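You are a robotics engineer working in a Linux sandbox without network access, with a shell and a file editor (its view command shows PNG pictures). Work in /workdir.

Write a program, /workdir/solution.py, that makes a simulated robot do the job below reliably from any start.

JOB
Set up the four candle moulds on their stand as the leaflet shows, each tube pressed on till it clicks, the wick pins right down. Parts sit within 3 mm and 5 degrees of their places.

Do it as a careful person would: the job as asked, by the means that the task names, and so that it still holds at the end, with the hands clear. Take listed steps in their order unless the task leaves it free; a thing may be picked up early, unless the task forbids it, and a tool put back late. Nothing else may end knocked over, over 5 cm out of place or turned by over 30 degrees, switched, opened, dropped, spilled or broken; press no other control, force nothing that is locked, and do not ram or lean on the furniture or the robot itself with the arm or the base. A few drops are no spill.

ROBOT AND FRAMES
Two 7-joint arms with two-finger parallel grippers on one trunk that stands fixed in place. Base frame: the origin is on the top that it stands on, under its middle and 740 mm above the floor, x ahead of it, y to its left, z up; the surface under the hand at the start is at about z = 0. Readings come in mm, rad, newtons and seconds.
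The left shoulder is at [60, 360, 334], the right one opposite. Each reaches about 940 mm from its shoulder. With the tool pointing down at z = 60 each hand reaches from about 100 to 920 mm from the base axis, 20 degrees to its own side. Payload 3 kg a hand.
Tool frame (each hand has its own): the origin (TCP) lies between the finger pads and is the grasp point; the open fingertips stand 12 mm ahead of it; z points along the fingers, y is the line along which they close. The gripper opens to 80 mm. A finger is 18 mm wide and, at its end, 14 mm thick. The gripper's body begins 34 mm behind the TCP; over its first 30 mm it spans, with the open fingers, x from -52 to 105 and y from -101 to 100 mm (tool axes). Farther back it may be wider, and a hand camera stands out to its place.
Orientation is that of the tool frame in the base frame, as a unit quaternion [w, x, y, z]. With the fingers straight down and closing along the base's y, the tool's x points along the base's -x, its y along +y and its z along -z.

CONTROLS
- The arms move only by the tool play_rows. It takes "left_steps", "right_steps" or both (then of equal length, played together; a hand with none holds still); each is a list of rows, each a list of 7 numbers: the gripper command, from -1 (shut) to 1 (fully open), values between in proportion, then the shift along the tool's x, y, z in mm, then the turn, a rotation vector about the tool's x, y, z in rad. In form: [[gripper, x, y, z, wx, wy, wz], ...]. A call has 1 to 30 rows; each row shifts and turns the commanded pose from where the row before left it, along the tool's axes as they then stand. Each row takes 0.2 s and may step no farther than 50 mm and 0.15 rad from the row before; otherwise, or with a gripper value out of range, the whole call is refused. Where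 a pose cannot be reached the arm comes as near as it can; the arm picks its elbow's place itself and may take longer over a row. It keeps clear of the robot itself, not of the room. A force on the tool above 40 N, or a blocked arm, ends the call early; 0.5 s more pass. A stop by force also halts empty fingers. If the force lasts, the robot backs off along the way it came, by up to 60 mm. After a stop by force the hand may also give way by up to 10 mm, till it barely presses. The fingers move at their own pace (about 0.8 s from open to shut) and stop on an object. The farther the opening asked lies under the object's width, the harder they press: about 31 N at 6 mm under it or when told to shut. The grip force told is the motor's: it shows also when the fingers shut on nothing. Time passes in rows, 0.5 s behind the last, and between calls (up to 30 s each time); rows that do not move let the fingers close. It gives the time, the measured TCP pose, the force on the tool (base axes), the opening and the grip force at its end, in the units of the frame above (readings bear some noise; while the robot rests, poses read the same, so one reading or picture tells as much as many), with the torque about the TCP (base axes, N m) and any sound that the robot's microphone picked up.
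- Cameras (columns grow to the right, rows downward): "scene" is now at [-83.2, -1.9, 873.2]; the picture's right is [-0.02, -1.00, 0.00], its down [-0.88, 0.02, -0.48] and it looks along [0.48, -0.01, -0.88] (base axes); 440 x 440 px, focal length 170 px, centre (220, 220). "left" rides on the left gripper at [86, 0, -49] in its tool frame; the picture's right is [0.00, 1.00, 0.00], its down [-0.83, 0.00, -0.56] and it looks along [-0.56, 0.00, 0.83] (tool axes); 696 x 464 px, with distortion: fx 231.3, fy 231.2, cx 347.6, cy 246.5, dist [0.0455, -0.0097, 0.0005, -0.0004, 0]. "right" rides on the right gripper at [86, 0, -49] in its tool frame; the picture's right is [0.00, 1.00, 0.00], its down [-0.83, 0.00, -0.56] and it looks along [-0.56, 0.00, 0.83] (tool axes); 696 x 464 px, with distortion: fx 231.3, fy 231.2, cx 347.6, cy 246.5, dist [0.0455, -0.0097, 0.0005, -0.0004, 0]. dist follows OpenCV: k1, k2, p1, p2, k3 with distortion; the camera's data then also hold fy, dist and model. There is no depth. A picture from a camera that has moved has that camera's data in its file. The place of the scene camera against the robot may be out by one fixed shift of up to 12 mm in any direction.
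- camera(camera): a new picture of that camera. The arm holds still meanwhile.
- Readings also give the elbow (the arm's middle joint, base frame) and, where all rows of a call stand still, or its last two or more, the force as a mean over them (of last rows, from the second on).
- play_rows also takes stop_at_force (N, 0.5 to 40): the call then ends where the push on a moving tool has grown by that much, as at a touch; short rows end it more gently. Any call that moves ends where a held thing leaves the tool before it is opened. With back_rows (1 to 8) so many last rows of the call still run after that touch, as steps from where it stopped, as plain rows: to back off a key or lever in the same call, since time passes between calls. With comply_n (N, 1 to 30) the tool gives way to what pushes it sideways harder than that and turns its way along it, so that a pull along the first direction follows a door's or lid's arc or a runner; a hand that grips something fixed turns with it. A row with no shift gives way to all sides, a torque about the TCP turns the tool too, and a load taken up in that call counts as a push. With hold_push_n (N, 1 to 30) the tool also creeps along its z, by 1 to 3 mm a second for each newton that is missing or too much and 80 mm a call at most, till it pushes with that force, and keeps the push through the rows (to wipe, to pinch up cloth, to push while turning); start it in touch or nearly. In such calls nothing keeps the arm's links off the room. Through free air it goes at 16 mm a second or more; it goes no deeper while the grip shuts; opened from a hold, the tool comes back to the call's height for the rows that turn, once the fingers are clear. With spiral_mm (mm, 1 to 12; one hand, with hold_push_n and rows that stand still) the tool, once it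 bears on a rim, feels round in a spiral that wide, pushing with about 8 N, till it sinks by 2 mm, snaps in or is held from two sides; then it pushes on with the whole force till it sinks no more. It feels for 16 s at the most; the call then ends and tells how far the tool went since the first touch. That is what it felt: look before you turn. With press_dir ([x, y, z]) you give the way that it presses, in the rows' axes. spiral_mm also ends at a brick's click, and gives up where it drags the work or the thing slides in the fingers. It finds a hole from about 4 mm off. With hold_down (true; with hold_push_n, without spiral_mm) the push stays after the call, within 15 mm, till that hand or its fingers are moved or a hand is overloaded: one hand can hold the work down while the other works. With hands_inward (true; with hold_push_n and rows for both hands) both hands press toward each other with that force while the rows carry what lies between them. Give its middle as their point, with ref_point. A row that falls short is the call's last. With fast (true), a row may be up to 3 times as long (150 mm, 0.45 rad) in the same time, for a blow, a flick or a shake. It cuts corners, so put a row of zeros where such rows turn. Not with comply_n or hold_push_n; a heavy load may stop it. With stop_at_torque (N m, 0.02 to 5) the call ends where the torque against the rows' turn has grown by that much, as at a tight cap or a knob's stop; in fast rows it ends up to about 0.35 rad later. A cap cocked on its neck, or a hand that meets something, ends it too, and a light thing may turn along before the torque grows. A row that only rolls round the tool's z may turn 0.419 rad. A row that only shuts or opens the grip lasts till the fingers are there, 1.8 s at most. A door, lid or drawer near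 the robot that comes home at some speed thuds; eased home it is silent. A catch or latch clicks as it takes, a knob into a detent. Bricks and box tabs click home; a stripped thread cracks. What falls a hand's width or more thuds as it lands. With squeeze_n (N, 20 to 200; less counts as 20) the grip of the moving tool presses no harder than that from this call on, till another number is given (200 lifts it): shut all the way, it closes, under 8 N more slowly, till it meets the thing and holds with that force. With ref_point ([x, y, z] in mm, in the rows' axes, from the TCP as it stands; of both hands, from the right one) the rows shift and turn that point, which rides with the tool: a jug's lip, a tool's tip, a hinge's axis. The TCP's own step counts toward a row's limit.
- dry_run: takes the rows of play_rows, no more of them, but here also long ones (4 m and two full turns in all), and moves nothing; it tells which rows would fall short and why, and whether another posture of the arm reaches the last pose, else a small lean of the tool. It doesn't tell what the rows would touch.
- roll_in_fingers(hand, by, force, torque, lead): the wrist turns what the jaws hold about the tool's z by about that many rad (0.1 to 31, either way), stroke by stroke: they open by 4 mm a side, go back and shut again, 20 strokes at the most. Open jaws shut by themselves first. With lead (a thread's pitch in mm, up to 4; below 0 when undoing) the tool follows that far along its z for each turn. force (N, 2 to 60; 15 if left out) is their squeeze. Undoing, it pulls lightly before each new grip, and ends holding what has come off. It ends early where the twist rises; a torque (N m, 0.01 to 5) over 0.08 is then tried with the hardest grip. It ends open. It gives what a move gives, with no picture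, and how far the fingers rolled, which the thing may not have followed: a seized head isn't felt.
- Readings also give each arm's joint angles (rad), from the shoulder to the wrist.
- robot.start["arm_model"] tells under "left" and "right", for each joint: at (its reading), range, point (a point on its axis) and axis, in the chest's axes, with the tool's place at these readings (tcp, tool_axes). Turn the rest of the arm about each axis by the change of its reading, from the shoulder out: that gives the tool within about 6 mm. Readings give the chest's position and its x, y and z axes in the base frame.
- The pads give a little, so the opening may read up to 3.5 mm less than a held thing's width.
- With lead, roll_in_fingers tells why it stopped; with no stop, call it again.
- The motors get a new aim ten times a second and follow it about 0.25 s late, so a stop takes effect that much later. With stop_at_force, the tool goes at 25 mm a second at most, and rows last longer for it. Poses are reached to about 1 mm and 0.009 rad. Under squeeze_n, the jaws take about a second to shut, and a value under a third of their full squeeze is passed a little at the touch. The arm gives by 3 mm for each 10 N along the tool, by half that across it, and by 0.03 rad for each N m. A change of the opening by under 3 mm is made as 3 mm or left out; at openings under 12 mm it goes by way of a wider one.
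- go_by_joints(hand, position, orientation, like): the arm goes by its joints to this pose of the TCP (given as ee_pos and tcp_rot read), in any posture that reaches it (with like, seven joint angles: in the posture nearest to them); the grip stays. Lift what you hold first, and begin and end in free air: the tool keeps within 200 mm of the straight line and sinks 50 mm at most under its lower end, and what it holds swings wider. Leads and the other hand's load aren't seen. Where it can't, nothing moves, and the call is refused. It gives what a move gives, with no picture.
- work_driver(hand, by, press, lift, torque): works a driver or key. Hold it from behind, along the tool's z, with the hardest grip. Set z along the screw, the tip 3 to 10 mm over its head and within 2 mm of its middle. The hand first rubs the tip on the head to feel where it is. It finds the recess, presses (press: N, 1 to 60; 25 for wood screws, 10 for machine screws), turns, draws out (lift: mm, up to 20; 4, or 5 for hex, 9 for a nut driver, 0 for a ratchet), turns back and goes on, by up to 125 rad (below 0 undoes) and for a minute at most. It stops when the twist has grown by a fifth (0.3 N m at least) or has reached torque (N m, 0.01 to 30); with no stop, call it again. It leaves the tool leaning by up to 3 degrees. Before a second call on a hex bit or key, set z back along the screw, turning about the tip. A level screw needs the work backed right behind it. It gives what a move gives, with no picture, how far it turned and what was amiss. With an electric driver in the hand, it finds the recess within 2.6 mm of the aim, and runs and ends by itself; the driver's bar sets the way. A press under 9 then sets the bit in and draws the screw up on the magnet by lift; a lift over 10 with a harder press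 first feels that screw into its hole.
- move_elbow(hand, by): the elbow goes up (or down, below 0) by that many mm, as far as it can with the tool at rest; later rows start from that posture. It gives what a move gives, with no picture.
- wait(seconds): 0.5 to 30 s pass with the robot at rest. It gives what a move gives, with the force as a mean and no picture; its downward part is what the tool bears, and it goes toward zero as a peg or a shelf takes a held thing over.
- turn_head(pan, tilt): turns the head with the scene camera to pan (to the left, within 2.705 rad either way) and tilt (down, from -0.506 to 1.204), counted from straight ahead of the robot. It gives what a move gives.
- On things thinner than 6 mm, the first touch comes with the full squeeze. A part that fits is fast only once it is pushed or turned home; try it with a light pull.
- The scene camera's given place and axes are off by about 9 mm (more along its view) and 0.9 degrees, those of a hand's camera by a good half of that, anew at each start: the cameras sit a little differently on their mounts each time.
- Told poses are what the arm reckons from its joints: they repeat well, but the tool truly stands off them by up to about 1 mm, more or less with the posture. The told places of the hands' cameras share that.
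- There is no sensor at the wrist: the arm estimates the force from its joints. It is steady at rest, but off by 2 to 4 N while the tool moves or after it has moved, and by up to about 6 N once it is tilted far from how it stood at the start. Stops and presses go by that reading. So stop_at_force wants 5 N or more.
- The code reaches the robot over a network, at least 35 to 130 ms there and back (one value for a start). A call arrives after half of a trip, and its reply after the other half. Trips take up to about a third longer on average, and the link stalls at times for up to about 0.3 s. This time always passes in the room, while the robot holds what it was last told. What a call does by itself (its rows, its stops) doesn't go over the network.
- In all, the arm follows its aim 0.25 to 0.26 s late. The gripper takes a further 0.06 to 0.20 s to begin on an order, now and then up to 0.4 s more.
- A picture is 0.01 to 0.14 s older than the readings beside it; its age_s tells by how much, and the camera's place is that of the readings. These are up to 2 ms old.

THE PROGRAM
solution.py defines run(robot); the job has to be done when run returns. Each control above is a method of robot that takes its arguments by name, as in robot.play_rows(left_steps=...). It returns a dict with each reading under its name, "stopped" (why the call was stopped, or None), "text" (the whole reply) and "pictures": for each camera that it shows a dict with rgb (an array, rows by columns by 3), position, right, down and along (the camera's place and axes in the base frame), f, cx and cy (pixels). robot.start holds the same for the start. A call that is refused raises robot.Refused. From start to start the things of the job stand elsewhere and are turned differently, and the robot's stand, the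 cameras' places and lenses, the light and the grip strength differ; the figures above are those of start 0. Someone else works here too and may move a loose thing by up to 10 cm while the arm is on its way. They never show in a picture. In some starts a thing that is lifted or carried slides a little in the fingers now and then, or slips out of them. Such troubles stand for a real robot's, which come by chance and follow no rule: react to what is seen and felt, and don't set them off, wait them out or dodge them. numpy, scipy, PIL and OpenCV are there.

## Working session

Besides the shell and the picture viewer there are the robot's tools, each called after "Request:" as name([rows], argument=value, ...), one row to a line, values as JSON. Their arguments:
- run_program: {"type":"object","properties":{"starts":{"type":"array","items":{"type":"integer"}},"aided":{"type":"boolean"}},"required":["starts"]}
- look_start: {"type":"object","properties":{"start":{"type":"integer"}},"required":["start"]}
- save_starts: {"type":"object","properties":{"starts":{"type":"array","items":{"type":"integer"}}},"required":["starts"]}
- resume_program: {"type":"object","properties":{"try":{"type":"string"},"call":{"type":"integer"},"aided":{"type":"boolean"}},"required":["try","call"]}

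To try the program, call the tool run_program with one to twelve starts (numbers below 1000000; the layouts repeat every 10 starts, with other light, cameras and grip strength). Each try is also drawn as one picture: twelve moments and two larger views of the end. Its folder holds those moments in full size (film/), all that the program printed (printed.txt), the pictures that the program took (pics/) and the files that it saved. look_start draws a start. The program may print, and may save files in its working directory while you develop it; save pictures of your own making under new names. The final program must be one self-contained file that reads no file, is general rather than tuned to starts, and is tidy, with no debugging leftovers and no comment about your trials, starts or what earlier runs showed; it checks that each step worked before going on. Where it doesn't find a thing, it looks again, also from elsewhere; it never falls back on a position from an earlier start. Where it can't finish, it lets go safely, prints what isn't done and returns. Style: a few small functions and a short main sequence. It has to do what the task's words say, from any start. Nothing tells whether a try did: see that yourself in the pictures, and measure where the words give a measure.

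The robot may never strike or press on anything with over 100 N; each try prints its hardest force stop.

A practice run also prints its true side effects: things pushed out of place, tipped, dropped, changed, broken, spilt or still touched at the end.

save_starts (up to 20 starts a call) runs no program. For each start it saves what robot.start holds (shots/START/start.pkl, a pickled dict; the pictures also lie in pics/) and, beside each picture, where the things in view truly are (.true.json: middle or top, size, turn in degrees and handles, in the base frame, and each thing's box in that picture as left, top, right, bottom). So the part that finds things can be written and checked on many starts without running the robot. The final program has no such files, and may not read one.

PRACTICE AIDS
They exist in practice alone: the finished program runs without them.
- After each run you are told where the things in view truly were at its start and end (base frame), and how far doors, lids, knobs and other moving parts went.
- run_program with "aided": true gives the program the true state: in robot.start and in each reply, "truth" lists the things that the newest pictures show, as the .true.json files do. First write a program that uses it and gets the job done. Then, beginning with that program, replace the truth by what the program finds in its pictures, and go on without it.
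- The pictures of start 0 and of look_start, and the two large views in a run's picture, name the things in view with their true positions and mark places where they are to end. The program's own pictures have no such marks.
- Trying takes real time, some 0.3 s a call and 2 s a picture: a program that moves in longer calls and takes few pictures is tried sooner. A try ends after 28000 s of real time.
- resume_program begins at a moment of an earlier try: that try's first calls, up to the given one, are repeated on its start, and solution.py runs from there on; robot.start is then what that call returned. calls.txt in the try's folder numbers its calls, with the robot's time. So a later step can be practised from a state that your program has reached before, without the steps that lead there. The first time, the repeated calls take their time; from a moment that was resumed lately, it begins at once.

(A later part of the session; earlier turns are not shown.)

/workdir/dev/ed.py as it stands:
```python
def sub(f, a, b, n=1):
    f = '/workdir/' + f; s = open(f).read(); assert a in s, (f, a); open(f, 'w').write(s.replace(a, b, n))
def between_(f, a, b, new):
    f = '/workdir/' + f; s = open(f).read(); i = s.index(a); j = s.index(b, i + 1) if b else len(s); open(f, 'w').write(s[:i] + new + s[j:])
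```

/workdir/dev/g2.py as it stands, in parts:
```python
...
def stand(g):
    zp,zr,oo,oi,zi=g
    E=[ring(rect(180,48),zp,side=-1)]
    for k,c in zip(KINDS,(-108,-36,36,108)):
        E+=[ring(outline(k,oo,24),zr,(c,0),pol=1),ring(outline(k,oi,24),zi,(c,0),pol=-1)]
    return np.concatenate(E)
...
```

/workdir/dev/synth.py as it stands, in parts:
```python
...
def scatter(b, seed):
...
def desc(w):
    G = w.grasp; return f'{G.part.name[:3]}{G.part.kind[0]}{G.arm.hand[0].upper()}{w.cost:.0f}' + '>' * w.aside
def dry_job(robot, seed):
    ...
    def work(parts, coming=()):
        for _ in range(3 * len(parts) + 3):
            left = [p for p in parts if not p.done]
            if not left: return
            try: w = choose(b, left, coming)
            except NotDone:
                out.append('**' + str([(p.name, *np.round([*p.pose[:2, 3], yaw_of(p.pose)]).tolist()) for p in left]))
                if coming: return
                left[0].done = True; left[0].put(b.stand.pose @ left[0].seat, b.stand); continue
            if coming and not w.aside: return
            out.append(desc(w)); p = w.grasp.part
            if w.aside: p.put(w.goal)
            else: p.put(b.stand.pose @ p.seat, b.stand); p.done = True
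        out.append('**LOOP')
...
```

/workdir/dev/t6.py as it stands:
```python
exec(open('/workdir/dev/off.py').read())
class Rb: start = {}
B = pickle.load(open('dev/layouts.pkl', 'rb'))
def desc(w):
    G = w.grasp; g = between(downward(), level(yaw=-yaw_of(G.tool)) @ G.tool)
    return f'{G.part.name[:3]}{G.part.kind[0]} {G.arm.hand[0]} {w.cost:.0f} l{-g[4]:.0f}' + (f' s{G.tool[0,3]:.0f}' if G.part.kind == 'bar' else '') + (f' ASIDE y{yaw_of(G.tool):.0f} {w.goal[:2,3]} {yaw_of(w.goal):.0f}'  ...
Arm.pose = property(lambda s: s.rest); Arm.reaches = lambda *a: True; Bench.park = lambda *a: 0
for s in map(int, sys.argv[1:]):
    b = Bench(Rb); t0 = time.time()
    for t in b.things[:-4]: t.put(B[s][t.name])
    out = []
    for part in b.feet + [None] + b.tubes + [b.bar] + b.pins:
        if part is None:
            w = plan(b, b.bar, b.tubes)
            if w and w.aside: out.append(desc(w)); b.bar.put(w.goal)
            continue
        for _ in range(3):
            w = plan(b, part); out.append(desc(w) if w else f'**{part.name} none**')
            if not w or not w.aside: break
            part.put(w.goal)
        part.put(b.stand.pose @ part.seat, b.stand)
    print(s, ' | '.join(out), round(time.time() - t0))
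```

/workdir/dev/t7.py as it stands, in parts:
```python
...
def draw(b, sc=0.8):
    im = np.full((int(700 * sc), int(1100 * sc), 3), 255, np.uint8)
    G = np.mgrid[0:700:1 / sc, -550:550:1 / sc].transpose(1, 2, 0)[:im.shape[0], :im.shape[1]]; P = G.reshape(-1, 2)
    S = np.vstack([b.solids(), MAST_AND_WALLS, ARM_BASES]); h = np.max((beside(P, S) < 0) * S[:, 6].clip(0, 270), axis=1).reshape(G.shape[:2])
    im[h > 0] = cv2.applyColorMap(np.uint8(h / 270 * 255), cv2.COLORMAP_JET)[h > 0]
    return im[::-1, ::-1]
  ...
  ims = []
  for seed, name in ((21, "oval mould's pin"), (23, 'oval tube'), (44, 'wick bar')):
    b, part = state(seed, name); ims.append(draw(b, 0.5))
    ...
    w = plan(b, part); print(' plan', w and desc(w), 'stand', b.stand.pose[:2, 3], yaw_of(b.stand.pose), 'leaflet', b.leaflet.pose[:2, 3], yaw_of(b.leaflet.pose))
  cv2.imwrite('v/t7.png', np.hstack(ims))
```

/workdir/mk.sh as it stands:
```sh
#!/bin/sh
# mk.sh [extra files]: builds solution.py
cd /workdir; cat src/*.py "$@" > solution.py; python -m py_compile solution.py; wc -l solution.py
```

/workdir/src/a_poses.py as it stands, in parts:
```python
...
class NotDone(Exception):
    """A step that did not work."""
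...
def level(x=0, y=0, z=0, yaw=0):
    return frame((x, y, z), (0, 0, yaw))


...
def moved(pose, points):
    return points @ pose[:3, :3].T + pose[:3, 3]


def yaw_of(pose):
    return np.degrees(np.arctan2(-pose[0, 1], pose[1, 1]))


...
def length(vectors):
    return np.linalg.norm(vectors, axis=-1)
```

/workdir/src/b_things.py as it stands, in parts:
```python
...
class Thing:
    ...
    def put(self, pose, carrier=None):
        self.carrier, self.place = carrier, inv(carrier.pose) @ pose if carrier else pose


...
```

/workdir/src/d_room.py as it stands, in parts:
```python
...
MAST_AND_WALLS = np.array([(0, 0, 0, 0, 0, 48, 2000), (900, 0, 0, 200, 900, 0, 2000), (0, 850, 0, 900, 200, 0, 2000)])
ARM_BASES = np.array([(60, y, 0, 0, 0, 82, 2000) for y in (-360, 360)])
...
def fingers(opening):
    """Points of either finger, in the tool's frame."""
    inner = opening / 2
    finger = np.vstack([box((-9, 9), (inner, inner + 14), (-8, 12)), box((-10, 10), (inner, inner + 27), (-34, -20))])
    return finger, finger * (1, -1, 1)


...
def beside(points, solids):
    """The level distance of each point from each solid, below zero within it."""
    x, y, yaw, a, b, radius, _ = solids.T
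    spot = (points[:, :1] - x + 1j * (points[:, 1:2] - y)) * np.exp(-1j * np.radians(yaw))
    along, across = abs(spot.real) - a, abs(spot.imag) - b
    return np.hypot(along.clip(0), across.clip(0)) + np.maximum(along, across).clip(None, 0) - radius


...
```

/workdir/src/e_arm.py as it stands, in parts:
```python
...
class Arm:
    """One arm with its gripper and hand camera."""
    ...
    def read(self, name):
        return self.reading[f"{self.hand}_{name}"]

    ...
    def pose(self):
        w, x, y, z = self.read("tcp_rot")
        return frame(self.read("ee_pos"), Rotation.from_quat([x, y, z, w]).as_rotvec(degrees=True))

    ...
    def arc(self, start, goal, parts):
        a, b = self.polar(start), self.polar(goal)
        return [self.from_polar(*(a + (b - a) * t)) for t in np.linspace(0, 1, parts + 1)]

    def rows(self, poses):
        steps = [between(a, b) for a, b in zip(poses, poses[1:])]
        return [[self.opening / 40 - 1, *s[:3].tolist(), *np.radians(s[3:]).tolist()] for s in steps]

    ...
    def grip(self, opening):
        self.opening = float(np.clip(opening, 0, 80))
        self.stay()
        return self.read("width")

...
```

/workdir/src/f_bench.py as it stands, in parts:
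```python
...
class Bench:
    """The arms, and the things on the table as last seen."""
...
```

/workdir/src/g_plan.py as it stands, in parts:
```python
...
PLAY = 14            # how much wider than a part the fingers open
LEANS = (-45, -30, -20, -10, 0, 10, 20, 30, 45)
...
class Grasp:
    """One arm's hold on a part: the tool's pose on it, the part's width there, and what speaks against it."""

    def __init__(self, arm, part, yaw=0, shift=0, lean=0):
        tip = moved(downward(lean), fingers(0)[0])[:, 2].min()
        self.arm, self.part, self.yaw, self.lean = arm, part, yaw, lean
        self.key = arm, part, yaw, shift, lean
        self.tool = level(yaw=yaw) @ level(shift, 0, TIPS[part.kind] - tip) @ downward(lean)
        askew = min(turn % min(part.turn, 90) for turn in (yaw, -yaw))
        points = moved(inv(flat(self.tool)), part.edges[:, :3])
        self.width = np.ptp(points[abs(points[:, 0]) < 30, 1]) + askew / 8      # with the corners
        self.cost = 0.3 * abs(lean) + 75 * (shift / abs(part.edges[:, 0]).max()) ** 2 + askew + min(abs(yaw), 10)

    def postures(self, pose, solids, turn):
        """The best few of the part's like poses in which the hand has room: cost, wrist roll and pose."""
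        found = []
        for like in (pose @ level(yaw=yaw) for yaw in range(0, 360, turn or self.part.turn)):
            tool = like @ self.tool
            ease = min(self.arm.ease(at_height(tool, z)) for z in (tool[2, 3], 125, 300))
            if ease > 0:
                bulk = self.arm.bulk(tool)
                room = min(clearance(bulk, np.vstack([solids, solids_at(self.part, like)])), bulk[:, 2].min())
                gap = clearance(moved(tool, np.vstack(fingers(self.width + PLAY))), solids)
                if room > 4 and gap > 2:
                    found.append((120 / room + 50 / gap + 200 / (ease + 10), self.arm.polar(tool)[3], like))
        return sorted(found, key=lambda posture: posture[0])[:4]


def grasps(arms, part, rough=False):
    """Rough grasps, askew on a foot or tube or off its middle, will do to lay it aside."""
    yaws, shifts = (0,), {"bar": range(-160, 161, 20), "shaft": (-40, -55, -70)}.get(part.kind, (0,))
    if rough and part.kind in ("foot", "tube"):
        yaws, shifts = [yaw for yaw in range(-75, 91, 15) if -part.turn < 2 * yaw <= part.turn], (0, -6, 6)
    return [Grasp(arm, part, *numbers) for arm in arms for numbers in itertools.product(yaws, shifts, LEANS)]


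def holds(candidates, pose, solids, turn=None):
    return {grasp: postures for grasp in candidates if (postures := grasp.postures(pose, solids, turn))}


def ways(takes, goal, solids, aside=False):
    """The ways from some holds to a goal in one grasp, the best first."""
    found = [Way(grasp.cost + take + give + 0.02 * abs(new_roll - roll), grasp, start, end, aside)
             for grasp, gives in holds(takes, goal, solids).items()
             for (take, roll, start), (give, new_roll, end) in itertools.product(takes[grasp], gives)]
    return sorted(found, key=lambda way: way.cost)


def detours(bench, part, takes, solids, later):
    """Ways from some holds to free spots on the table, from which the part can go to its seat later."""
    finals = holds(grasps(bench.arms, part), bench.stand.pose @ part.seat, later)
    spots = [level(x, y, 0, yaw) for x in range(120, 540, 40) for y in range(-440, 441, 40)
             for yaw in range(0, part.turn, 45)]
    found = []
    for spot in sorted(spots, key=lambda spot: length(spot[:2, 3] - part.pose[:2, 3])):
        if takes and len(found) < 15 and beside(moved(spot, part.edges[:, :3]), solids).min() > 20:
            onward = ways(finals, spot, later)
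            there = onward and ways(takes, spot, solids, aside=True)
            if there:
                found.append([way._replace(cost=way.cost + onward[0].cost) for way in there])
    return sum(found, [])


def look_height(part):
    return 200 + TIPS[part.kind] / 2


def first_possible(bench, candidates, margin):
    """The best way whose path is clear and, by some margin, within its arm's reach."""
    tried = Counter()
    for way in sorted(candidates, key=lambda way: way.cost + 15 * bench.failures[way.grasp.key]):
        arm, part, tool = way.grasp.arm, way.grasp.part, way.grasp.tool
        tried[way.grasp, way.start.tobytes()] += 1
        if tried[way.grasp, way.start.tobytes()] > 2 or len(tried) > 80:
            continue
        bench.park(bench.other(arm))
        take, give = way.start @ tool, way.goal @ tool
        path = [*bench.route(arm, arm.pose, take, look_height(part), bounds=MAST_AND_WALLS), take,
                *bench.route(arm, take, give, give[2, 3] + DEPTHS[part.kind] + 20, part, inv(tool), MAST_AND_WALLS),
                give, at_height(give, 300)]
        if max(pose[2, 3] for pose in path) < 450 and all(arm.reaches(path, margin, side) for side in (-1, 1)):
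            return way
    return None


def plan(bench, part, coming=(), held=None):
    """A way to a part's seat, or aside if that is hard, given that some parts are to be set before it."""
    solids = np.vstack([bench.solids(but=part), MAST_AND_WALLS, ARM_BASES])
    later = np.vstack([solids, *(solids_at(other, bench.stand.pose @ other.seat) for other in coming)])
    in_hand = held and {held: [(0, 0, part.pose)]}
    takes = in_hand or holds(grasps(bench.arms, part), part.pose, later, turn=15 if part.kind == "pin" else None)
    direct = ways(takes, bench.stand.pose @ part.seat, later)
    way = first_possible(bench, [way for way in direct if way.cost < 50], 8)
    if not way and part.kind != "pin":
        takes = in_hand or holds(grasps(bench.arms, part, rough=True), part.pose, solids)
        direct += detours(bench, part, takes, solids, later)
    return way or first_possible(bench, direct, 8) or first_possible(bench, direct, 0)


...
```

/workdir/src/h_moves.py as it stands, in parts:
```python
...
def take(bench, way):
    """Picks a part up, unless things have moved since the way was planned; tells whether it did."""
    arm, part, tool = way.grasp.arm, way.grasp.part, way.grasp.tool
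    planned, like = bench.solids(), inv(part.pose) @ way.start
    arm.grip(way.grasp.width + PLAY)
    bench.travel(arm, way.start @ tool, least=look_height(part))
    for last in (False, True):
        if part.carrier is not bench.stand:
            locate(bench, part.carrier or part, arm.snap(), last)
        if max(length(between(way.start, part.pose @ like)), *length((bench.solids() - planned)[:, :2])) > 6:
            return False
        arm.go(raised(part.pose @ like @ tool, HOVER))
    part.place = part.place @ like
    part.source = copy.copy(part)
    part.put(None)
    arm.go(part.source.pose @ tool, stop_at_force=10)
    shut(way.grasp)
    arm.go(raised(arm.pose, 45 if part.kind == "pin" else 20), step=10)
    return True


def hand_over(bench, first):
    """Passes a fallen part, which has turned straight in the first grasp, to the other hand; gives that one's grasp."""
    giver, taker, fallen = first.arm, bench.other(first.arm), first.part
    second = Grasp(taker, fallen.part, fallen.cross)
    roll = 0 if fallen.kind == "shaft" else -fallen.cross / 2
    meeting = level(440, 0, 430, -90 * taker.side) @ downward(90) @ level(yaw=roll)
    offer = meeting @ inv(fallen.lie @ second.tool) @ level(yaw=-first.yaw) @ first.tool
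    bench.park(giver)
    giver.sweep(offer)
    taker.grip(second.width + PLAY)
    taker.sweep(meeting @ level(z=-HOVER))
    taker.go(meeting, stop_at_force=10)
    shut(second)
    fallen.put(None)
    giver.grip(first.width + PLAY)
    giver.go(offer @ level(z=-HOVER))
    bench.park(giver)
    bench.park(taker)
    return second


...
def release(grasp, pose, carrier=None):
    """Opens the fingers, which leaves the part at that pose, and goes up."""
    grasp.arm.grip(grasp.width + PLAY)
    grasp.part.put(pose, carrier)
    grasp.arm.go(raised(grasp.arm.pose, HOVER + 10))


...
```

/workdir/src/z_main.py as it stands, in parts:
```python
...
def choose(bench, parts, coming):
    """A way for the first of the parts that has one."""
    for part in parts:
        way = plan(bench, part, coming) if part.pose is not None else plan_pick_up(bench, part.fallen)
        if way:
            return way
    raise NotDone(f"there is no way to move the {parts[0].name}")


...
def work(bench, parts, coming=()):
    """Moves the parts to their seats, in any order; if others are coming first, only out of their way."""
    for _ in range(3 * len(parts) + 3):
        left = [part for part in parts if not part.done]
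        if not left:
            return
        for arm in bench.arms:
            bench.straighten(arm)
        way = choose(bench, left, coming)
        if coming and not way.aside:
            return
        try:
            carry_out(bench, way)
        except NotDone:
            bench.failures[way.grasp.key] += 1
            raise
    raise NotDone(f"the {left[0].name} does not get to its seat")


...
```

```bash
cd /workdir; cat > /tmp/t.py <<'EOF'
__name__ = 'x'; exec(open('/workdir/dev/t7.py').read())
ims = []
for seed, name in ((107, 'oval foot'), (161, 'wick bar'), (164, 'wick bar'), (172, 'oval foot')):
    b = Bench(Rb); scatter(b, seed); part = next(p for p in b.parts if p.name == name)
    for p in b.feet:
        if p is not part: p.put(b.stand.pose @ p.seat, b.stand)
    ims.append(draw(b, 0.6)[:, 60:600])
    solids = np.vstack([b.solids(but=part), MAST_AND_WALLS, ARM_BASES])
    takes = holds(grasps(b.arms, part, True), part.pose, solids)
    print(seed, name, part.pose[:2, 3], len(takes), sorted([(round(p[0][0] + g.cost), g.arm.hand[0], *g.key[2:]) for g, p in takes.items()])[:8])
    fin = holds(grasps(b.arms, part), b.stand.pose @ part.seat, solids); print(' finals', len(fin), [(g.arm.hand[0], *g.key[2:], round(p[0][0]), round(yaw_of(p[0][2] @ g.tool))) for g, p in fin.items()][:6], 'stand', b.stand.pose[:2, 3], round(yaw_of(b.stand.pose)))
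    if seed == 107:
        for _ in range(3):
            w = plan(b, part); print(' ', desc(w), w.grasp.key[2:], w.goal[:2, 3], round(yaw_of(w.goal))); part.put(w.goal)
            if not w.aside: break
cv2.imwrite('v/t7.png', np.vstack([np.hstack(ims[:2]), np.hstack(ims[2:])]))
EOF
python /tmp/t.py
```

```text
107 oval foot [182.95 282.29] 47 [(39, 'r', 90, -6, 20), (41, 'r', 90, 0, 20), (44, 'r', 90, -6, 30), (46, 'r', 75, 0, 20), (48, 'r', 90, 6, 20), (50, 'r', 75, -6, 20), (52, 'r', 75, 6, 20), (55, 'r', 90, 0, 30)]
 finals 1 [('l', 0, 0, 20, 28, -90)] stand [308.37  23.66] -90
  ovafR108> (90, -6, 20) [320. 440.] 0
  ovafL51 (0, 0, 20) [308.47 -84.34] -90
161 wick bar [213.19  51.67] 0 []
 finals 211 [('l', 0, -160, -30, 12, -95), ('l', 0, -160, -20, 12, -95), ('l', 0, -160, -10, 17, -95), ('l', 0, -160, 30, 27, 85), ('l', 0, -160, 45, 24, 85), ('l', 0, -140, -30, 10, -95)] stand [292.17  38.4 ] -95
164 wick bar [131.66 -30.21] 2 [(31, 'r', 0, -60, -10), (58, 'r', 0, -100, -20)]
 finals 223 [('l', 0, -160, -30, 12, -93), ('l', 0, -160, -20, 14, -93), ('l', 0, -160, -10, 27, 87), ('l', 0, -160, 0, 23, 87), ('l', 0, -160, 10, 20, 87), ('l', 0, -160, 20, 18, 87)] stand [256.57  16.33] -93
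172 oval foot [157.42 263.89] 8 [(57, 'r', 90, -6, 20), (61, 'r', -75, 0, 30), (61, 'r', 90, 0, 20), (63, 'r', -75, 0, -30), (72, 'r', -75, 6, 30), (73, 'r', -75, -6, 30), (73, 'r', -75, 6, -30), (76, 'r', -75, -6, -30)]
 finals 1 [('l', 0, 0, 20, 29, -88)] stand [265.32  50.39] -88
```

View /workdir/v/t7.png

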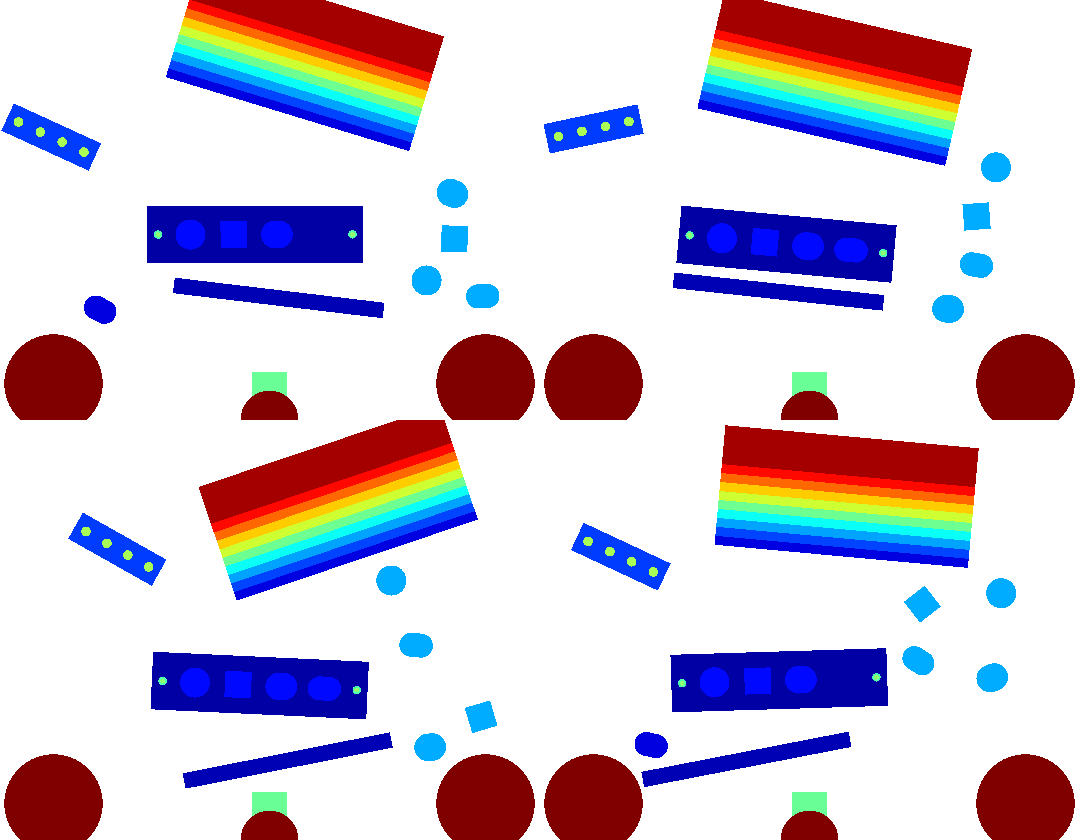

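```bash
cd /workdir; cat > /tmp/x.py <<'EOF'
SEEDS = [107, 172, 164]; SPLIT = 470
WHY = open('why.txt', 'w')
def reaches(self, waypoints, margin, side):
    poses = [self.pose]
    for goal in waypoints: poses += self.arc(poses[-1], level(-margin, margin * side) @ goal, 4)[1:]
    try: t = self.robot.dry_run(**{f"{self.hand}_steps": self.rows(poses)})["text"]
    except self.robot.Refused as e: t = 'fall short row 0 ' + str(e)
    if 'fall short' in t:
        w = sys._getframe(2).f_locals['way']
        print(w.grasp.part.name, self.hand, w.grasp.key[2:], margin, np.round(w.start[:2, 3]), np.round(w.goal[:2, 3]), round(yaw_of(w.goal)), t[t.index('row'):][:170], file=WHY, flush=True)
    return 'fall short' not in t
import sys
Arm.reaches = reaches
EOF
./mk.sh dev/synth.py /tmp/x.py; cat > /tmp/t.py <<'EOF'
__name__ = 'x'; exec(open('/workdir/dev/t7.py').read())
res = []
for seed in range(40):
    b = Bench(Rb); scatter(b, seed); row = []
    for parts in (b.feet, b.tubes):
        part = parts[3]
        for others in ([], parts[:3]):
            for p in others: p.put(b.stand.pose @ p.seat, b.stand)
            solids = np.vstack([b.solids(but=part), MAST_AND_WALLS, ARM_BASES])
            fin = holds(grasps(b.arms, part), b.stand.pose @ part.seat, solids); row.append(len(fin))
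            if seed < 3: print(part.name, len(others), [(g.arm.hand[0], g.lean, round(p[0][0])) for g, p in fin.items()])
        part.put(b.stand.pose @ part.seat, b.stand)
    res.append(row)
res = np.array(res); print(res.mean(0), res.min(0))
EOF
python /tmp/t.py
```

```text
1241 solution.py
oval foot 0 [('l', 20, 14), ('l', 30, 13), ('r', -45, 19), ('r', 30, 31)]
oval foot 3 [('l', 20, 28)]
oval tube 0 [('l', 10, 10), ('l', 20, 8), ('l', 30, 9), ('l', 45, 14), ('r', -45, 13), ('r', -30, 9), ('r', -20, 8), ('r', -10, 8), ('r', 0, 13), ('r', 10, 15), ('r', 30, 27), ('r', 45, 26)]
oval tube 3 [('l', 10, 10), ('l', 20, 32), ('r', -30, 16), ('r', -20, 8), ('r', -10, 8), ('r', 0, 13), ('r', 10, 15)]
oval foot 0 [('l', 20, 15), ('l', 30, 14), ('r', -45, 20), ('r', 20, 31), ('r', 30, 26)]
oval foot 3 [('l', 20, 28), ('r', 20, 45)]
oval tube 0 [('l', 10, 11), ('l', 20, 8), ('l', 30, 10), ('l', 45, 15), ('r', -45, 14), ('r', -30, 9), ('r', -20, 7), ('r', -10, 8), ('r', 0, 12), ('r', 10, 12), ('r', 20, 18), ('r', 30, 22), ('r', 45, 23)]
oval tube 3 [('l', 10, 11), ('l', 20, 33), ('r', -30, 16), ('r', -20, 8), ('r', -10, 8), ('r', 0, 12), ('r', 10, 12), ('r', 20, 18), ('r', 30, 41)]
oval foot 0 [('l', 20, 15), ('l', 30, 14), ('r', -45, 20)]
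oval foot 3 [('l', 20, 28)]
oval tube 0 [('l', -20, 21), ('l', -10, 18), ('l', 0, 20), ('l', 10, 10), ('l', 20, 8), ('l', 30, 9), ('r', -45, 13), ('r', -30, 9), ('r', -20, 8), ('r', -10, 8), ('r', 0, 14), ('r', 10, 14), ('r', 20, 26)]
oval tube 3 [('l', -20, 21), ('l', -10, 18), ('l', 0, 20), ('l', 10, 10), ('l', 20, 20), ('l', 30, 33), ('r', -30, 17), ('r', -20, 8), ('r', -10, 8), ('r', 0, 14), ('r', 10, 14), ('r', 20, 26)]
[ 3.45  1.12 12.47  9.38] [ 2  1 11  7]
```

Request:
run_program(starts=[0,1], aided=true)

```text
start 0: the program ran to its end; ended at 149 s after 105 calls; force stops 0; side effects: none; picture: runs/033_start0/film.png
truly, at the start (base frame, mm): candle mould stand middle [322.0, 34.0, 70.0], turned -88.0 degrees; round foot middle [466.0, 178.0, 13.0], turned -63.0 degrees; square foot middle [297.0, 291.0, 13.0], turned -84.0 degrees; hexagonal foot middle [345.0, 366.0, 13.0], turned -77.0 degrees; oval foot middle [412.0, 369.0, 13.0], turned -86.0 degrees; wick bar middle [203.0, 129.0, 7.0], turned -95.0 degrees; wick pin middle [564.0, 365.0, 77.0], turned -122.0 degrees; wick pin middle [543.0, 331.0, 77.0], turned -122.0 degrees; wick pin middle [522.0, 296.0, 77.0], turned -122.0 degrees; wick pin middle [501.0, 262.0, 77.0], turned -122.0 degrees; round tube middle [192.0, -282.0, 40.0], turned -105.0 degrees; square tube middle [365.0, -338.0, 40.0], turned -111.0 degrees; hexagonal tube middle [227.0, -177.0, 40.0], turned -87.0 degrees; oval tube middle [246.0, -287.0, 40.0], turned -84.0 degrees; leaflet middle [552.0, -106.0, 133.0], turned -89.0 degrees; pin block middle [531.0, 313.0, 25.0], turned -122.0 degrees
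truly, at the end (base frame, mm): candle mould stand middle [322.0, 34.0, 70.0], turned -88.0 degrees; round foot middle [466.0, 178.0, 13.0], turned -63.0 degrees; square foot middle [297.0, 291.0, 13.0], turned -84.0 degrees; hexagonal foot middle [345.0, 366.0, 13.0], turned -77.0 degrees; oval foot middle [412.0, 369.0, 13.0], turned -86.0 degrees; wick bar middle [203.0, 129.0, 7.0], turned -95.0 degrees; wick pin middle [564.0, 365.0, 77.0], turned -122.0 degrees; wick pin middle [543.0, 331.0, 77.0], turned -122.0 degrees; wick pin middle [522.0, 296.0, 77.0], turned -122.0 degrees; wick pin middle [501.0, 262.0, 77.0], turned -122.0 degrees; round tube middle [192.0, -282.0, 40.0], turned -105.0 degrees; square tube middle [365.0, -338.0, 40.0], turned -111.0 degrees; hexagonal tube middle [227.0, -177.0, 40.0], turned -87.0 degrees; oval tube middle [246.0, -287.0, 40.0], turned -84.0 degrees; pin block middle [531.0, 313.0, 25.0], turned -122.0 degrees; square candle middle [660.0, -510.0, 41.0], turned -70.0 degrees

start 1: the program ran to its end; ended at 82 s after 68 calls; force stops 0; side effects: none; picture: runs/033_start1/film.png
truly, at the start (base frame, mm): candle mould stand middle [301.0, 39.0, 70.0], turned -98.0 degrees; round foot middle [363.0, 272.0, 13.0], turned -105.0 degrees; hexagonal foot middle [352.0, 385.0, 13.0], turned -109.0 degrees; wick pin middle [471.0, 410.0, 77.0], turned -87.0 degrees; wick pin middle [473.0, 370.0, 77.0], turned -88.0 degrees; wick pin middle [475.0, 330.0, 77.0], turned -87.0 degrees; wick pin middle [477.0, 290.0, 77.0], turned -87.0 degrees; round tube middle [146.0, -242.0, 40.0], turned -71.0 degrees; square tube middle [452.0, -275.0, 40.0], turned -98.0 degrees; hexagonal tube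 middle [276.0, -227.0, 40.0], turned -103.0 degrees; oval tube middle [365.0, -220.0, 40.0], turned -113.0 degrees; leaflet middle [588.0, 21.0, 133.0], turned -76.0 degrees; pin block middle [473.0, 349.0, 25.0], turned -87.0 degrees
truly, at the end (base frame, mm): candle mould stand middle [301.0, 39.0, 70.0], turned -98.0 degrees; round foot middle [363.0, 272.0, 13.0], turned -105.0 degrees; hexagonal foot middle [352.0, 385.0, 13.0], turned -109.0 degrees; wick pin middle [471.0, 410.0, 77.0], turned -87.0 degrees; wick pin middle [473.0, 370.0, 77.0], turned -88.0 degrees; wick pin middle [475.0, 330.0, 77.0], turned -87.0 degrees; wick pin middle [477.0, 290.0, 77.0], turned -87.0 degrees; round tube middle [146.0, -242.0, 40.0], turned -71.0 degrees; square tube middle [452.0, -275.0, 40.0], turned -98.0 degrees; hexagonal tube middle [276.0, -227.0, 40.0], turned -103.0 degrees; oval tube middle [365.0, -220.0, 40.0], turned -113.0 degrees; pin block middle [473.0, 349.0, 25.0], turned -87.0 degrees; square candle middle [660.0, -510.0, 41.0], turned -70.0 degrees; hexagonal candle middle [660.0, -430.0, 41.0], turned -90.0 degrees
```

```bash
cd /workdir; cat runs/033_start*/why.txt | sed 's/the arm would meet/meet/; s/no clear posture reaches the last pose from here/NOPOST/' | awk '!s[$0]++' | cut -c1-190 | head -44; cat runs/033_start*/synth.txt | cut -c1-100
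```

```text
oval foot right (90, -6, 20) 8 [183. 282.] [320. 440.] 0 row 28 (row 28: meet the other arm; short by 6.0 mm and 0.0 rad; NOPOST; it does with the tool turned by [0.262, 0
oval tube left (90, 0, 20) 8 [ 205. -355.] [ 280. -360.] 180 row 19, 20, 21, 22, 23, 24, 25, 26, 27, 28 (row 19: meet the robot's body; short by 26.0 mm and 0.436 rad; another posture of the
square tube left (0, 0, 20) 8 [ 205. -353.] [258.  52.] 177 row 12 (row 12: meet the robot's body; short by 23.0 mm and 0.0 rad; another posture of the arm reaches the last pose)
hexagonal tube left (0, 0, 30) 8 [ 154. -268.] [255. -20.] -153 row 8, 9, 10, 11, 12 (row 8: meet the other arm; short by 10.0 mm and 0.017 rad; another posture of the arm reaches the last p
hexagonal tube left (0, 0, 20) 8 [ 154. -268.] [255. -20.] -153 row 8, 9, 10, 11, 12 (row 8: meet the other arm; short by 22.0 mm and 0.052 rad; another posture of the arm reaches the last p
hexagonal tube left (0, 0, 30) 8 [ 154. -268.] [255. -20.] -33 row 8, 9, 10, 11, 12 (row 8: meet the other arm; short by 10.0 mm and 0.017 rad; another posture of the arm reaches the last po
hexagonal tube left (0, 0, 20) 8 [ 154. -268.] [255. -20.] -33 row 8, 9, 10, 11, 12 (row 8: meet the other arm; short by 22.0 mm and 0.052 rad; another posture of the arm reaches the last po
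hexagonal tube left (0, 0, 30) 8 [ 154. -268.] [ 240. -280.] -120 row 8, 9, 10, 11, 12, 13, 14, 15, 16 (row 8: meet the other arm; short by 10.0 mm and 0.017 rad; another posture of the arm 
hexagonal tube left (0, -6, 20) 8 [ 154. -268.] [ 240. -280.] -120 row 8, 9, 10, 12, 13, 14, 15, 16, 17 (row 8: meet the other arm; short by 16.0 mm and 0.035 rad; another posture of the arm
hexagonal tube left (0, 0, 30) 8 [ 154. -268.] [ 240. -280.] 165 row 8, 9, 10, 11, 12, 13 (row 8: meet the other arm; short by 10.0 mm and 0.017 rad; another posture of the arm reaches the l
hexagonal tube left (0, 0, -45) 8 [ 154. -268.] [255. -20.] -93 row 8, 9, 10, 17, 18 (row 8: meet the other arm; short by 20.0 mm and 0.017 rad; another posture of the arm reaches the last p
hexagonal tube left (0, -6, 20) 8 [ 154. -268.] [ 240. -280.] 165 row 8, 9, 10, 12, 13, 14, 15, 16, 17, 18 (row 8: meet the other arm; short by 16.0 mm and 0.035 rad; another posture of the 
hexagonal tube left (0, -6, 30) 8 [ 154. -268.] [ 240. -280.] -120 row 8, 9, 11, 12, 13, 14, 15, 16 (row 8: meet the other arm; short by 4.0 mm and 0.017 rad; another posture of the arm reac
hexagonal tube left (0, -6, 30) 8 [ 154. -268.] [ 240. -280.] 165 row 8, 9, 11, 12, 13 (row 8: meet the other arm; short by 4.0 mm and 0.017 rad; another posture of the arm reaches the last 
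hexagonal tube left (0, 0, 20) 8 [ 154. -268.] [ 240. -280.] -120 row 8, 9, 10, 11, 12, 13, 14, 15, 16, 17, 18 (row 8: meet the other arm; short by 22.0 mm and 0.052 rad; another posture of 
hexagonal tube left (0, 0, 20) 8 [ 154. -268.] [ 240. -280.] 165 row 8, 9, 10, 11, 12, 13, 14, 15, 16, 17, 18 (row 8: meet the other arm; short by 22.0 mm and 0.052 rad; another posture of t
hexagonal tube left (0, 6, 30) 8 [ 154. -268.] [ 240. -280.] -120 row 8, 9, 10, 11, 12, 13, 14, 15, 16, 17 (row 8: meet the other arm; short by 16.0 mm and 0.035 rad; another posture of the 
hexagonal tube left (0, 6, 30) 8 [ 154. -268.] [ 240. -280.] 165 row 8, 9, 10, 11, 12, 13, 14, 15, 16, 17 (row 8: meet the other arm; short by 16.0 mm and 0.035 rad; another posture of the a
round foot right (0, 0, 30) 8 [225. 419.] [262. 158.] 137 row 11, 12, 13, 14 (row 11: meet the robot's body; short by 29.0 mm and 0.0 rad; another posture of the arm reaches the last pose)
round foot right (0, 0, 30) 8 [225. 419.] [262. 158.] 122 row 11, 12, 13, 14 (row 11: meet the robot's body; short by 29.0 mm and 0.0 rad; another posture of the arm reaches the last pose)
round foot right (0, 0, 20) 8 [225. 419.] [262. 158.] 137 row 10, 11, 12, 13, 14 (row 10: meet the other arm; short by 56.0 mm and 0.0 rad; another posture of the arm reaches the last pose)
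round foot right (0, 0, 20) 8 [225. 419.] [262. 158.] 92 row 10, 11, 12, 13, 14 (row 10: meet the other arm; short by 56.0 mm and 0.0 rad; another posture of the arm reaches the last pose)
oval foot right (90, -6, 20) 8 [157. 264.] [360. 120.] 45 row 8, 9 (row 8: meet the other arm; short by 17.0 mm and 0.052 rad; another posture of the arm reaches the last pose)
oval foot right (90, -6, 20) 8 [157. 264.] [320. 400.] 0 row 8, 9 (row 8: meet the other arm; short by 17.0 mm and 0.052 rad; another posture of the arm reaches the last pose)
oval foot right (-75, 0, -30) 8 [157. 264.] [360. 120.] 45 row 8, 9, 10, 11, 12, 13, 14, 15, 16 (row 8: meet the other arm; short by 50.0 mm and 0.017 rad; another posture of the arm reaches
oval foot right (90, 0, 20) 8 [157. 264.] [320. 400.] 0 row 8, 9, 10, 11, 12, 13, 14, 15, 16 (row 8: meet the other arm; short by 23.0 mm and 0.052 rad; another posture of the arm reaches th
oval foot right (-75, 0, -30) 8 [157. 264.] [360. 120.] 90 row 8, 9, 10, 11, 12, 13, 14, 15, 16 (row 8: meet the other arm; short by 50.0 mm and 0.017 rad; another posture of the arm reaches
oval foot right (90, 0, 20) 8 [157. 264.] [360. 120.] 45 row 8, 9, 10, 11, 12, 13, 14, 15 (row 8: meet the other arm; short by 23.0 mm and 0.052 rad; another posture of the arm reaches the l
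oval foot right (-75, 0, 30) 8 [157. 264.] [360. 120.] -135 row 8, 9, 10, 11, 12, 13, 14, 15, 16 (row 8: meet the other arm; short by 19.0 mm and 0.052 rad; another posture of the arm reache
oval foot right (-75, 6, -30) 8 [157. 264.] [360. 120.] 45 row 8, 9, 10, 11, 12, 13, 14, 15, 16 (row 8: meet the other arm; short by 44.0 mm and 0.017 rad; another posture of the arm reaches
oval foot right (-75, 0, 30) 8 [157. 264.] [320. 440.] 180 row 8, 9, 10, 11, 12, 13, 14, 15, 16, 17 (row 8: meet the other arm; short by 19.0 mm and 0.052 rad; another posture of the arm rea
oval foot right (-75, 6, -30) 8 [157. 264.] [360. 120.] 90 row 8, 9, 10, 11, 12, 13, 14, 15, 16 (row 8: meet the other arm; short by 44.0 mm and 0.017 rad; another posture of the arm reaches
oval foot right (-75, -6, -30) 8 [157. 264.] [360. 120.] 45 row 8, 9, 10, 11, 12, 13, 14, 15, 16 (row 8: meet the other arm; short by 54.0 mm and 0.017 rad; another posture of the arm reache
oval foot right (-75, -6, -30) 8 [157. 264.] [360. 120.] 90 row 8, 9, 10, 11, 12, 13, 14, 15, 16 (row 8: meet the other arm; short by 54.0 mm and 0.017 rad; another posture of the arm reache
oval foot right (-75, 6, 30) 8 [157. 264.] [360. 120.] -135 row 8, 9, 10, 11, 12, 13, 14, 15, 16 (row 8: meet the other arm; short by 26.0 mm and 0.087 rad; another posture of the arm reache
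oval foot right (-75, 6, 30) 8 [157. 264.] [360. 120.] -90 row 8, 9, 10, 11, 12, 13, 14, 15, 16 (row 8: meet the other arm; short by 26.0 mm and 0.087 rad; another posture of the arm reaches
oval foot right (-75, -6, 30) 8 [157. 264.] [320. 440.] 180 row 8, 9, 10, 11, 12, 13, 14, 15, 16, 17, 18, 19 (row 8: meet the other arm; short by 14.0 mm and 0.035 rad; another posture of th
oval foot right (-75, -6, 30) 8 [157. 264.] [360. 200.] 180 row 8, 9, 10, 11, 12, 13, 14, 15 (row 8: meet the other arm; short by 14.0 mm and 0.035 rad; another posture of the arm reaches th
oval foot right (90, -6, 20) 0 [157. 264.] [360. 120.] 45 row 8 (row 8: meet the other arm; short by 11.0 mm and 0.035 rad; another posture of the arm reaches the last pose)
oval foot right (90, -6, 20) 0 [157. 264.] [320. 400.] 0 row 8 (row 8: meet the other arm; short by 11.0 mm and 0.035 rad; another posture of the arm reaches the last pose)
oval foot right (-75, 0, -30) 0 [157. 264.] [360. 120.] 45 row 8, 9, 10, 11, 12, 13, 14, 15, 16 (row 8: meet the other arm; short by 48.0 mm and 0.017 rad; another posture of the arm reaches
oval foot right (90, 0, 20) 0 [157. 264.] [320. 400.] 0 row 8, 9, 11, 12, 13, 14 (row 8: meet the other arm; short by 17.0 mm and 0.052 rad; another posture of the arm reaches the last pose)
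oval foot right (-75, 0, -30) 0 [157. 264.] [360. 120.] 90 row 8, 9, 10, 11, 12, 13, 14, 15, 16 (row 8: meet the other arm; short by 48.0 mm and 0.017 rad; another posture of the arm reaches
oval foot right (90, 0, 20) 0 [157. 264.] [360. 120.] 45 row 8, 9, 11, 12, 13 (row 8: meet the other arm; short by 17.0 mm and 0.052 rad; another posture of the arm reaches the last pose)
107 roufR30 squfR22 hexfL27 ovafR109> ovafR97> ovafR97> ovafR97> ovafR97> ovafR97> ovafR97> ovafR97>
164 roufR28 squfL49 hexfR33 ovafL44 **[('wick bar', 132.0, -30.0, -79.0)] routR21 squtL42 hextL77 ov
172 roufR49 squfR23 hexfL32 **[('oval foot', 157.0, 264.0, -104.0)] routR23 squtR16 hextL21 ovatL48 
```

```bash
cd /workdir; python - <<'EOF'
exec(open('dev/ed.py').read())
g = 'src/g_plan.py'
sub(g, 'shift=0, lean=0):', 'shift=0, lean=0, play=PLAY):')
between_(g, '        self.cost = 0.3', '\n    def postures', '''        self.opening = self.width + play
        self.cost = (0.3 * abs(lean) + 75 * (shift / abs(part.edges[:, 0]).max()) ** 2
                     + askew + min(abs(yaw), 10) + 5 * (PLAY - play))
''')
sub(g, 'fingers(self.width + PLAY)', 'fingers(self.opening)')
between_(g, 'def grasps(', 'def holds', '''def grasps(arms, part, rough=False):
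    """Rough grasps, askew on a part, off its middle or with little play, will do to lay it aside."""
    yaws, plays = (0,), (PLAY, PLAY / 2) if rough and part.kind == "bar" else (PLAY,)
    shifts = {"bar": range(-160, 161, 20), "shaft": (-40, -55, -70)}.get(part.kind, (0,))
    if rough and part.kind in ("foot", "tube"):
        yaws, shifts = [yaw for yaw in range(-75, 91, 15) if -part.turn < 2 * yaw <= part.turn], (0, -6, 6)
    return [Grasp(arm, part, *numbers) for arm in arms for numbers in itertools.product(yaws, shifts, LEANS, plays)]


''')
s = open(g).read(); i, j, k = s.index('def detours'), s.index('def look_height'), s.index('def plan(')
s = s[:i] + s[j:k] + '''def detours(bench, part, takes, solids, later):
    """Ways from some holds to the nearest free spots from which the part can go to its seat later."""
    finals = holds(grasps(bench.arms, part), bench.stand.pose @ part.seat, later)
    spots = [level(x, y, 0, yaw) for x in range(120, 540, 40) for y in range(-440, 441, 40)
             for yaw in range(0, part.turn, 45)]
    found = []
    for spot in sorted(spots, key=lambda spot: length(spot[:2, 3] - part.pose[:2, 3])):
        if takes and len(found) < 15 and beside(moved(spot, part.edges[:, :3]), solids).min() > 20:
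            onward = [way._replace(start=way.goal, goal=way.start) for way in ways(finals, spot, later)[:3]]
            there = onward and ways(takes, spot, solids, aside=True)
            if there:
                then = first_possible(bench, onward, 8)
                found.append([way._replace(cost=way.cost + then.cost) for way in there if then])
    return sum(found, [])


''' + s[k:]
open(g, 'w').write(s)
h = 'src/h_moves.py'
sub(h, 'arm.grip(way.grasp.width + PLAY)', 'arm.grip(way.grasp.opening)')
sub(h, 'second.width + PLAY', 'second.opening'); sub(h, 'first.width + PLAY', 'first.opening'); sub(h, 'grasp.arm.grip(grasp.width + PLAY)', 'grasp.arm.grip(grasp.opening)')
z = 'src/z_main.py'
sub(z, '''    raise NotDone(f"there is no way to move the {parts[0].name}")''', '    return None')
sub(z, '''        if coming and not way.aside:
            return
''', '''        if coming and not (way and way.aside):
            return
        if not way:
            raise NotDone(f"there is no way to move the {left[0].name}")
''')
sub('dev/synth.py', '''            try: w = choose(b, left, coming)
            except NotDone:''', '''            w = choose(b, left, coming)
            if not w:''')
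EOF
cat > /tmp/t.py <<'EOF'
exec(open('/workdir/dev/t6.py').read().split('for s in map')[0])
for s in map(int, sys.argv[1:]):
  for order in ([0,1,2,3], [3,0,1,2]):
    b = Bench(Rb); out = []
    for t in b.things[:-4]: t.put(B[s][t.name])
    feet = [b.feet[k] for k in order]
    while feet:
        w = choose(b, feet, ()); part = w.grasp.part; out.append(desc(w).split(' ASIDE')[0] + ('>' + str(w.grasp.key[2:4]) if w.aside else ''))
        if w.aside: part.put(w.goal)
        else: part.put(b.stand.pose @ part.seat, b.stand); feet.remove(part)
    print(s, ' | '.join(out), flush=True)
EOF
(python /tmp/t.py 0 1 2 3 4 > /tmp/a.txt & python /tmp/t.py 5 6 7 8 9 > /tmp/b.txt; wait); cat /tmp/a.txt /tmp/b.txt; ls v | grep -i leaf
```

```text
0 rouf r 41 l-30 | squf r 40 l10 | hexf l 26 l-10 | ovaf l 47 l20
0 ovaf l 49 l20 | rouf r 41 l-30 | squf r 40 l10 | hexf l 25 l-20
1 rouf l 32 l-10 | squf r 24 l-0 | hexf l 24 l-10 | ovaf l 99 l-30>(90, 6) | ovaf l 47 l20
1 ovaf l 86 l-45>(0, 6) | ovaf l 30 l20 | rouf l 32 l-10 | squf r 24 l-0 | hexf l 24 l-10
2 rouf r 29 l10 | squf r 28 l10 | hexf l 25 l-10 | ovaf r 94 l10>(90, 0) | ovaf l 51 l20
2 ovaf r 98 l-20>(90, 0) | ovaf l 43 l20 | rouf r 29 l10 | squf r 28 l10 | hexf l 25 l-10
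3 rouf r 26 l10 | squf r 71 l-0>(-15, 0) | squf r 20 l-0 | hexf l 31 l-0 | ovaf r 80 l10>(90, 0) | ovaf l 47 l20
3 ovaf r 79 l-0>(0, 0) | ovaf l 46 l30 | rouf r 26 l10 | squf r 74 l-0>(-15, 0) | squf r 20 l-0 | hexf l 31 l-0
4 rouf r 27 l-10 | squf r 44 l20 | hexf l 30 l10 | ovaf r 102 l20>(90, -6) | ovaf l 47 l20
4 ovaf r 97 l20>(90, -6) | ovaf l 36 l20 | rouf r 27 l-10 | squf r 43 l20 | hexf l 30 l10
5 rouf r 30 l-10 | squf r 47 l10 | hexf l 28 l-20 | ovaf r 97 l-30>(90, 0) | ovaf l 52 l20
5 ovaf r 86 l-20>(90, 6) | ovaf l 38 l20 | rouf r 30 l-10 | squf r 47 l10 | hexf l 28 l-20
6 rouf r 28 l10 | squf r 27 l10 | hexf r 29 l-0 | ovaf r 62 l20
6 ovaf r 51 l20 | rouf r 28 l10 | squf r 27 l10 | hexf r 31 l-0
7 rouf r 37 l10 | squf r 70 l-0>(15, 0) | squf r 20 l-0 | hexf l 29 l-0 | ovaf l 97 l-30>(90, 6) | ovaf l 46 l20
7 ovaf l 86 l-30>(90, 0) | ovaf l 32 l20 | rouf r 37 l10 | squf r 70 l-0>(15, 0) | squf r 20 l-0 | hexf l 29 l-0
8 rouf r 27 l10 | squf r 22 l-0 | hexf l 30 l-0 | ovaf r 116 l20>(90, -6) | ovaf l 59 l20
8 ovaf r 101 l20>(90, -6) | ovaf l 39 l20 | rouf r 27 l10 | squf r 22 l-0 | hexf l 30 l-0
9 rouf r 26 l10 | squf r 29 l10 | hexf l 21 l-10 | ovaf r 70 l-0>(0, 0) | ovaf l 47 l20
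9 ovaf r 67 l10>(0, 0) | ovaf l 38 l20 | rouf r 26 l10 | squf r 29 l10 | hexf l 21 l-10
```

```bash
cd /workdir; ./mk.sh dev/trace.py
```

```text
1325 solution.py
```

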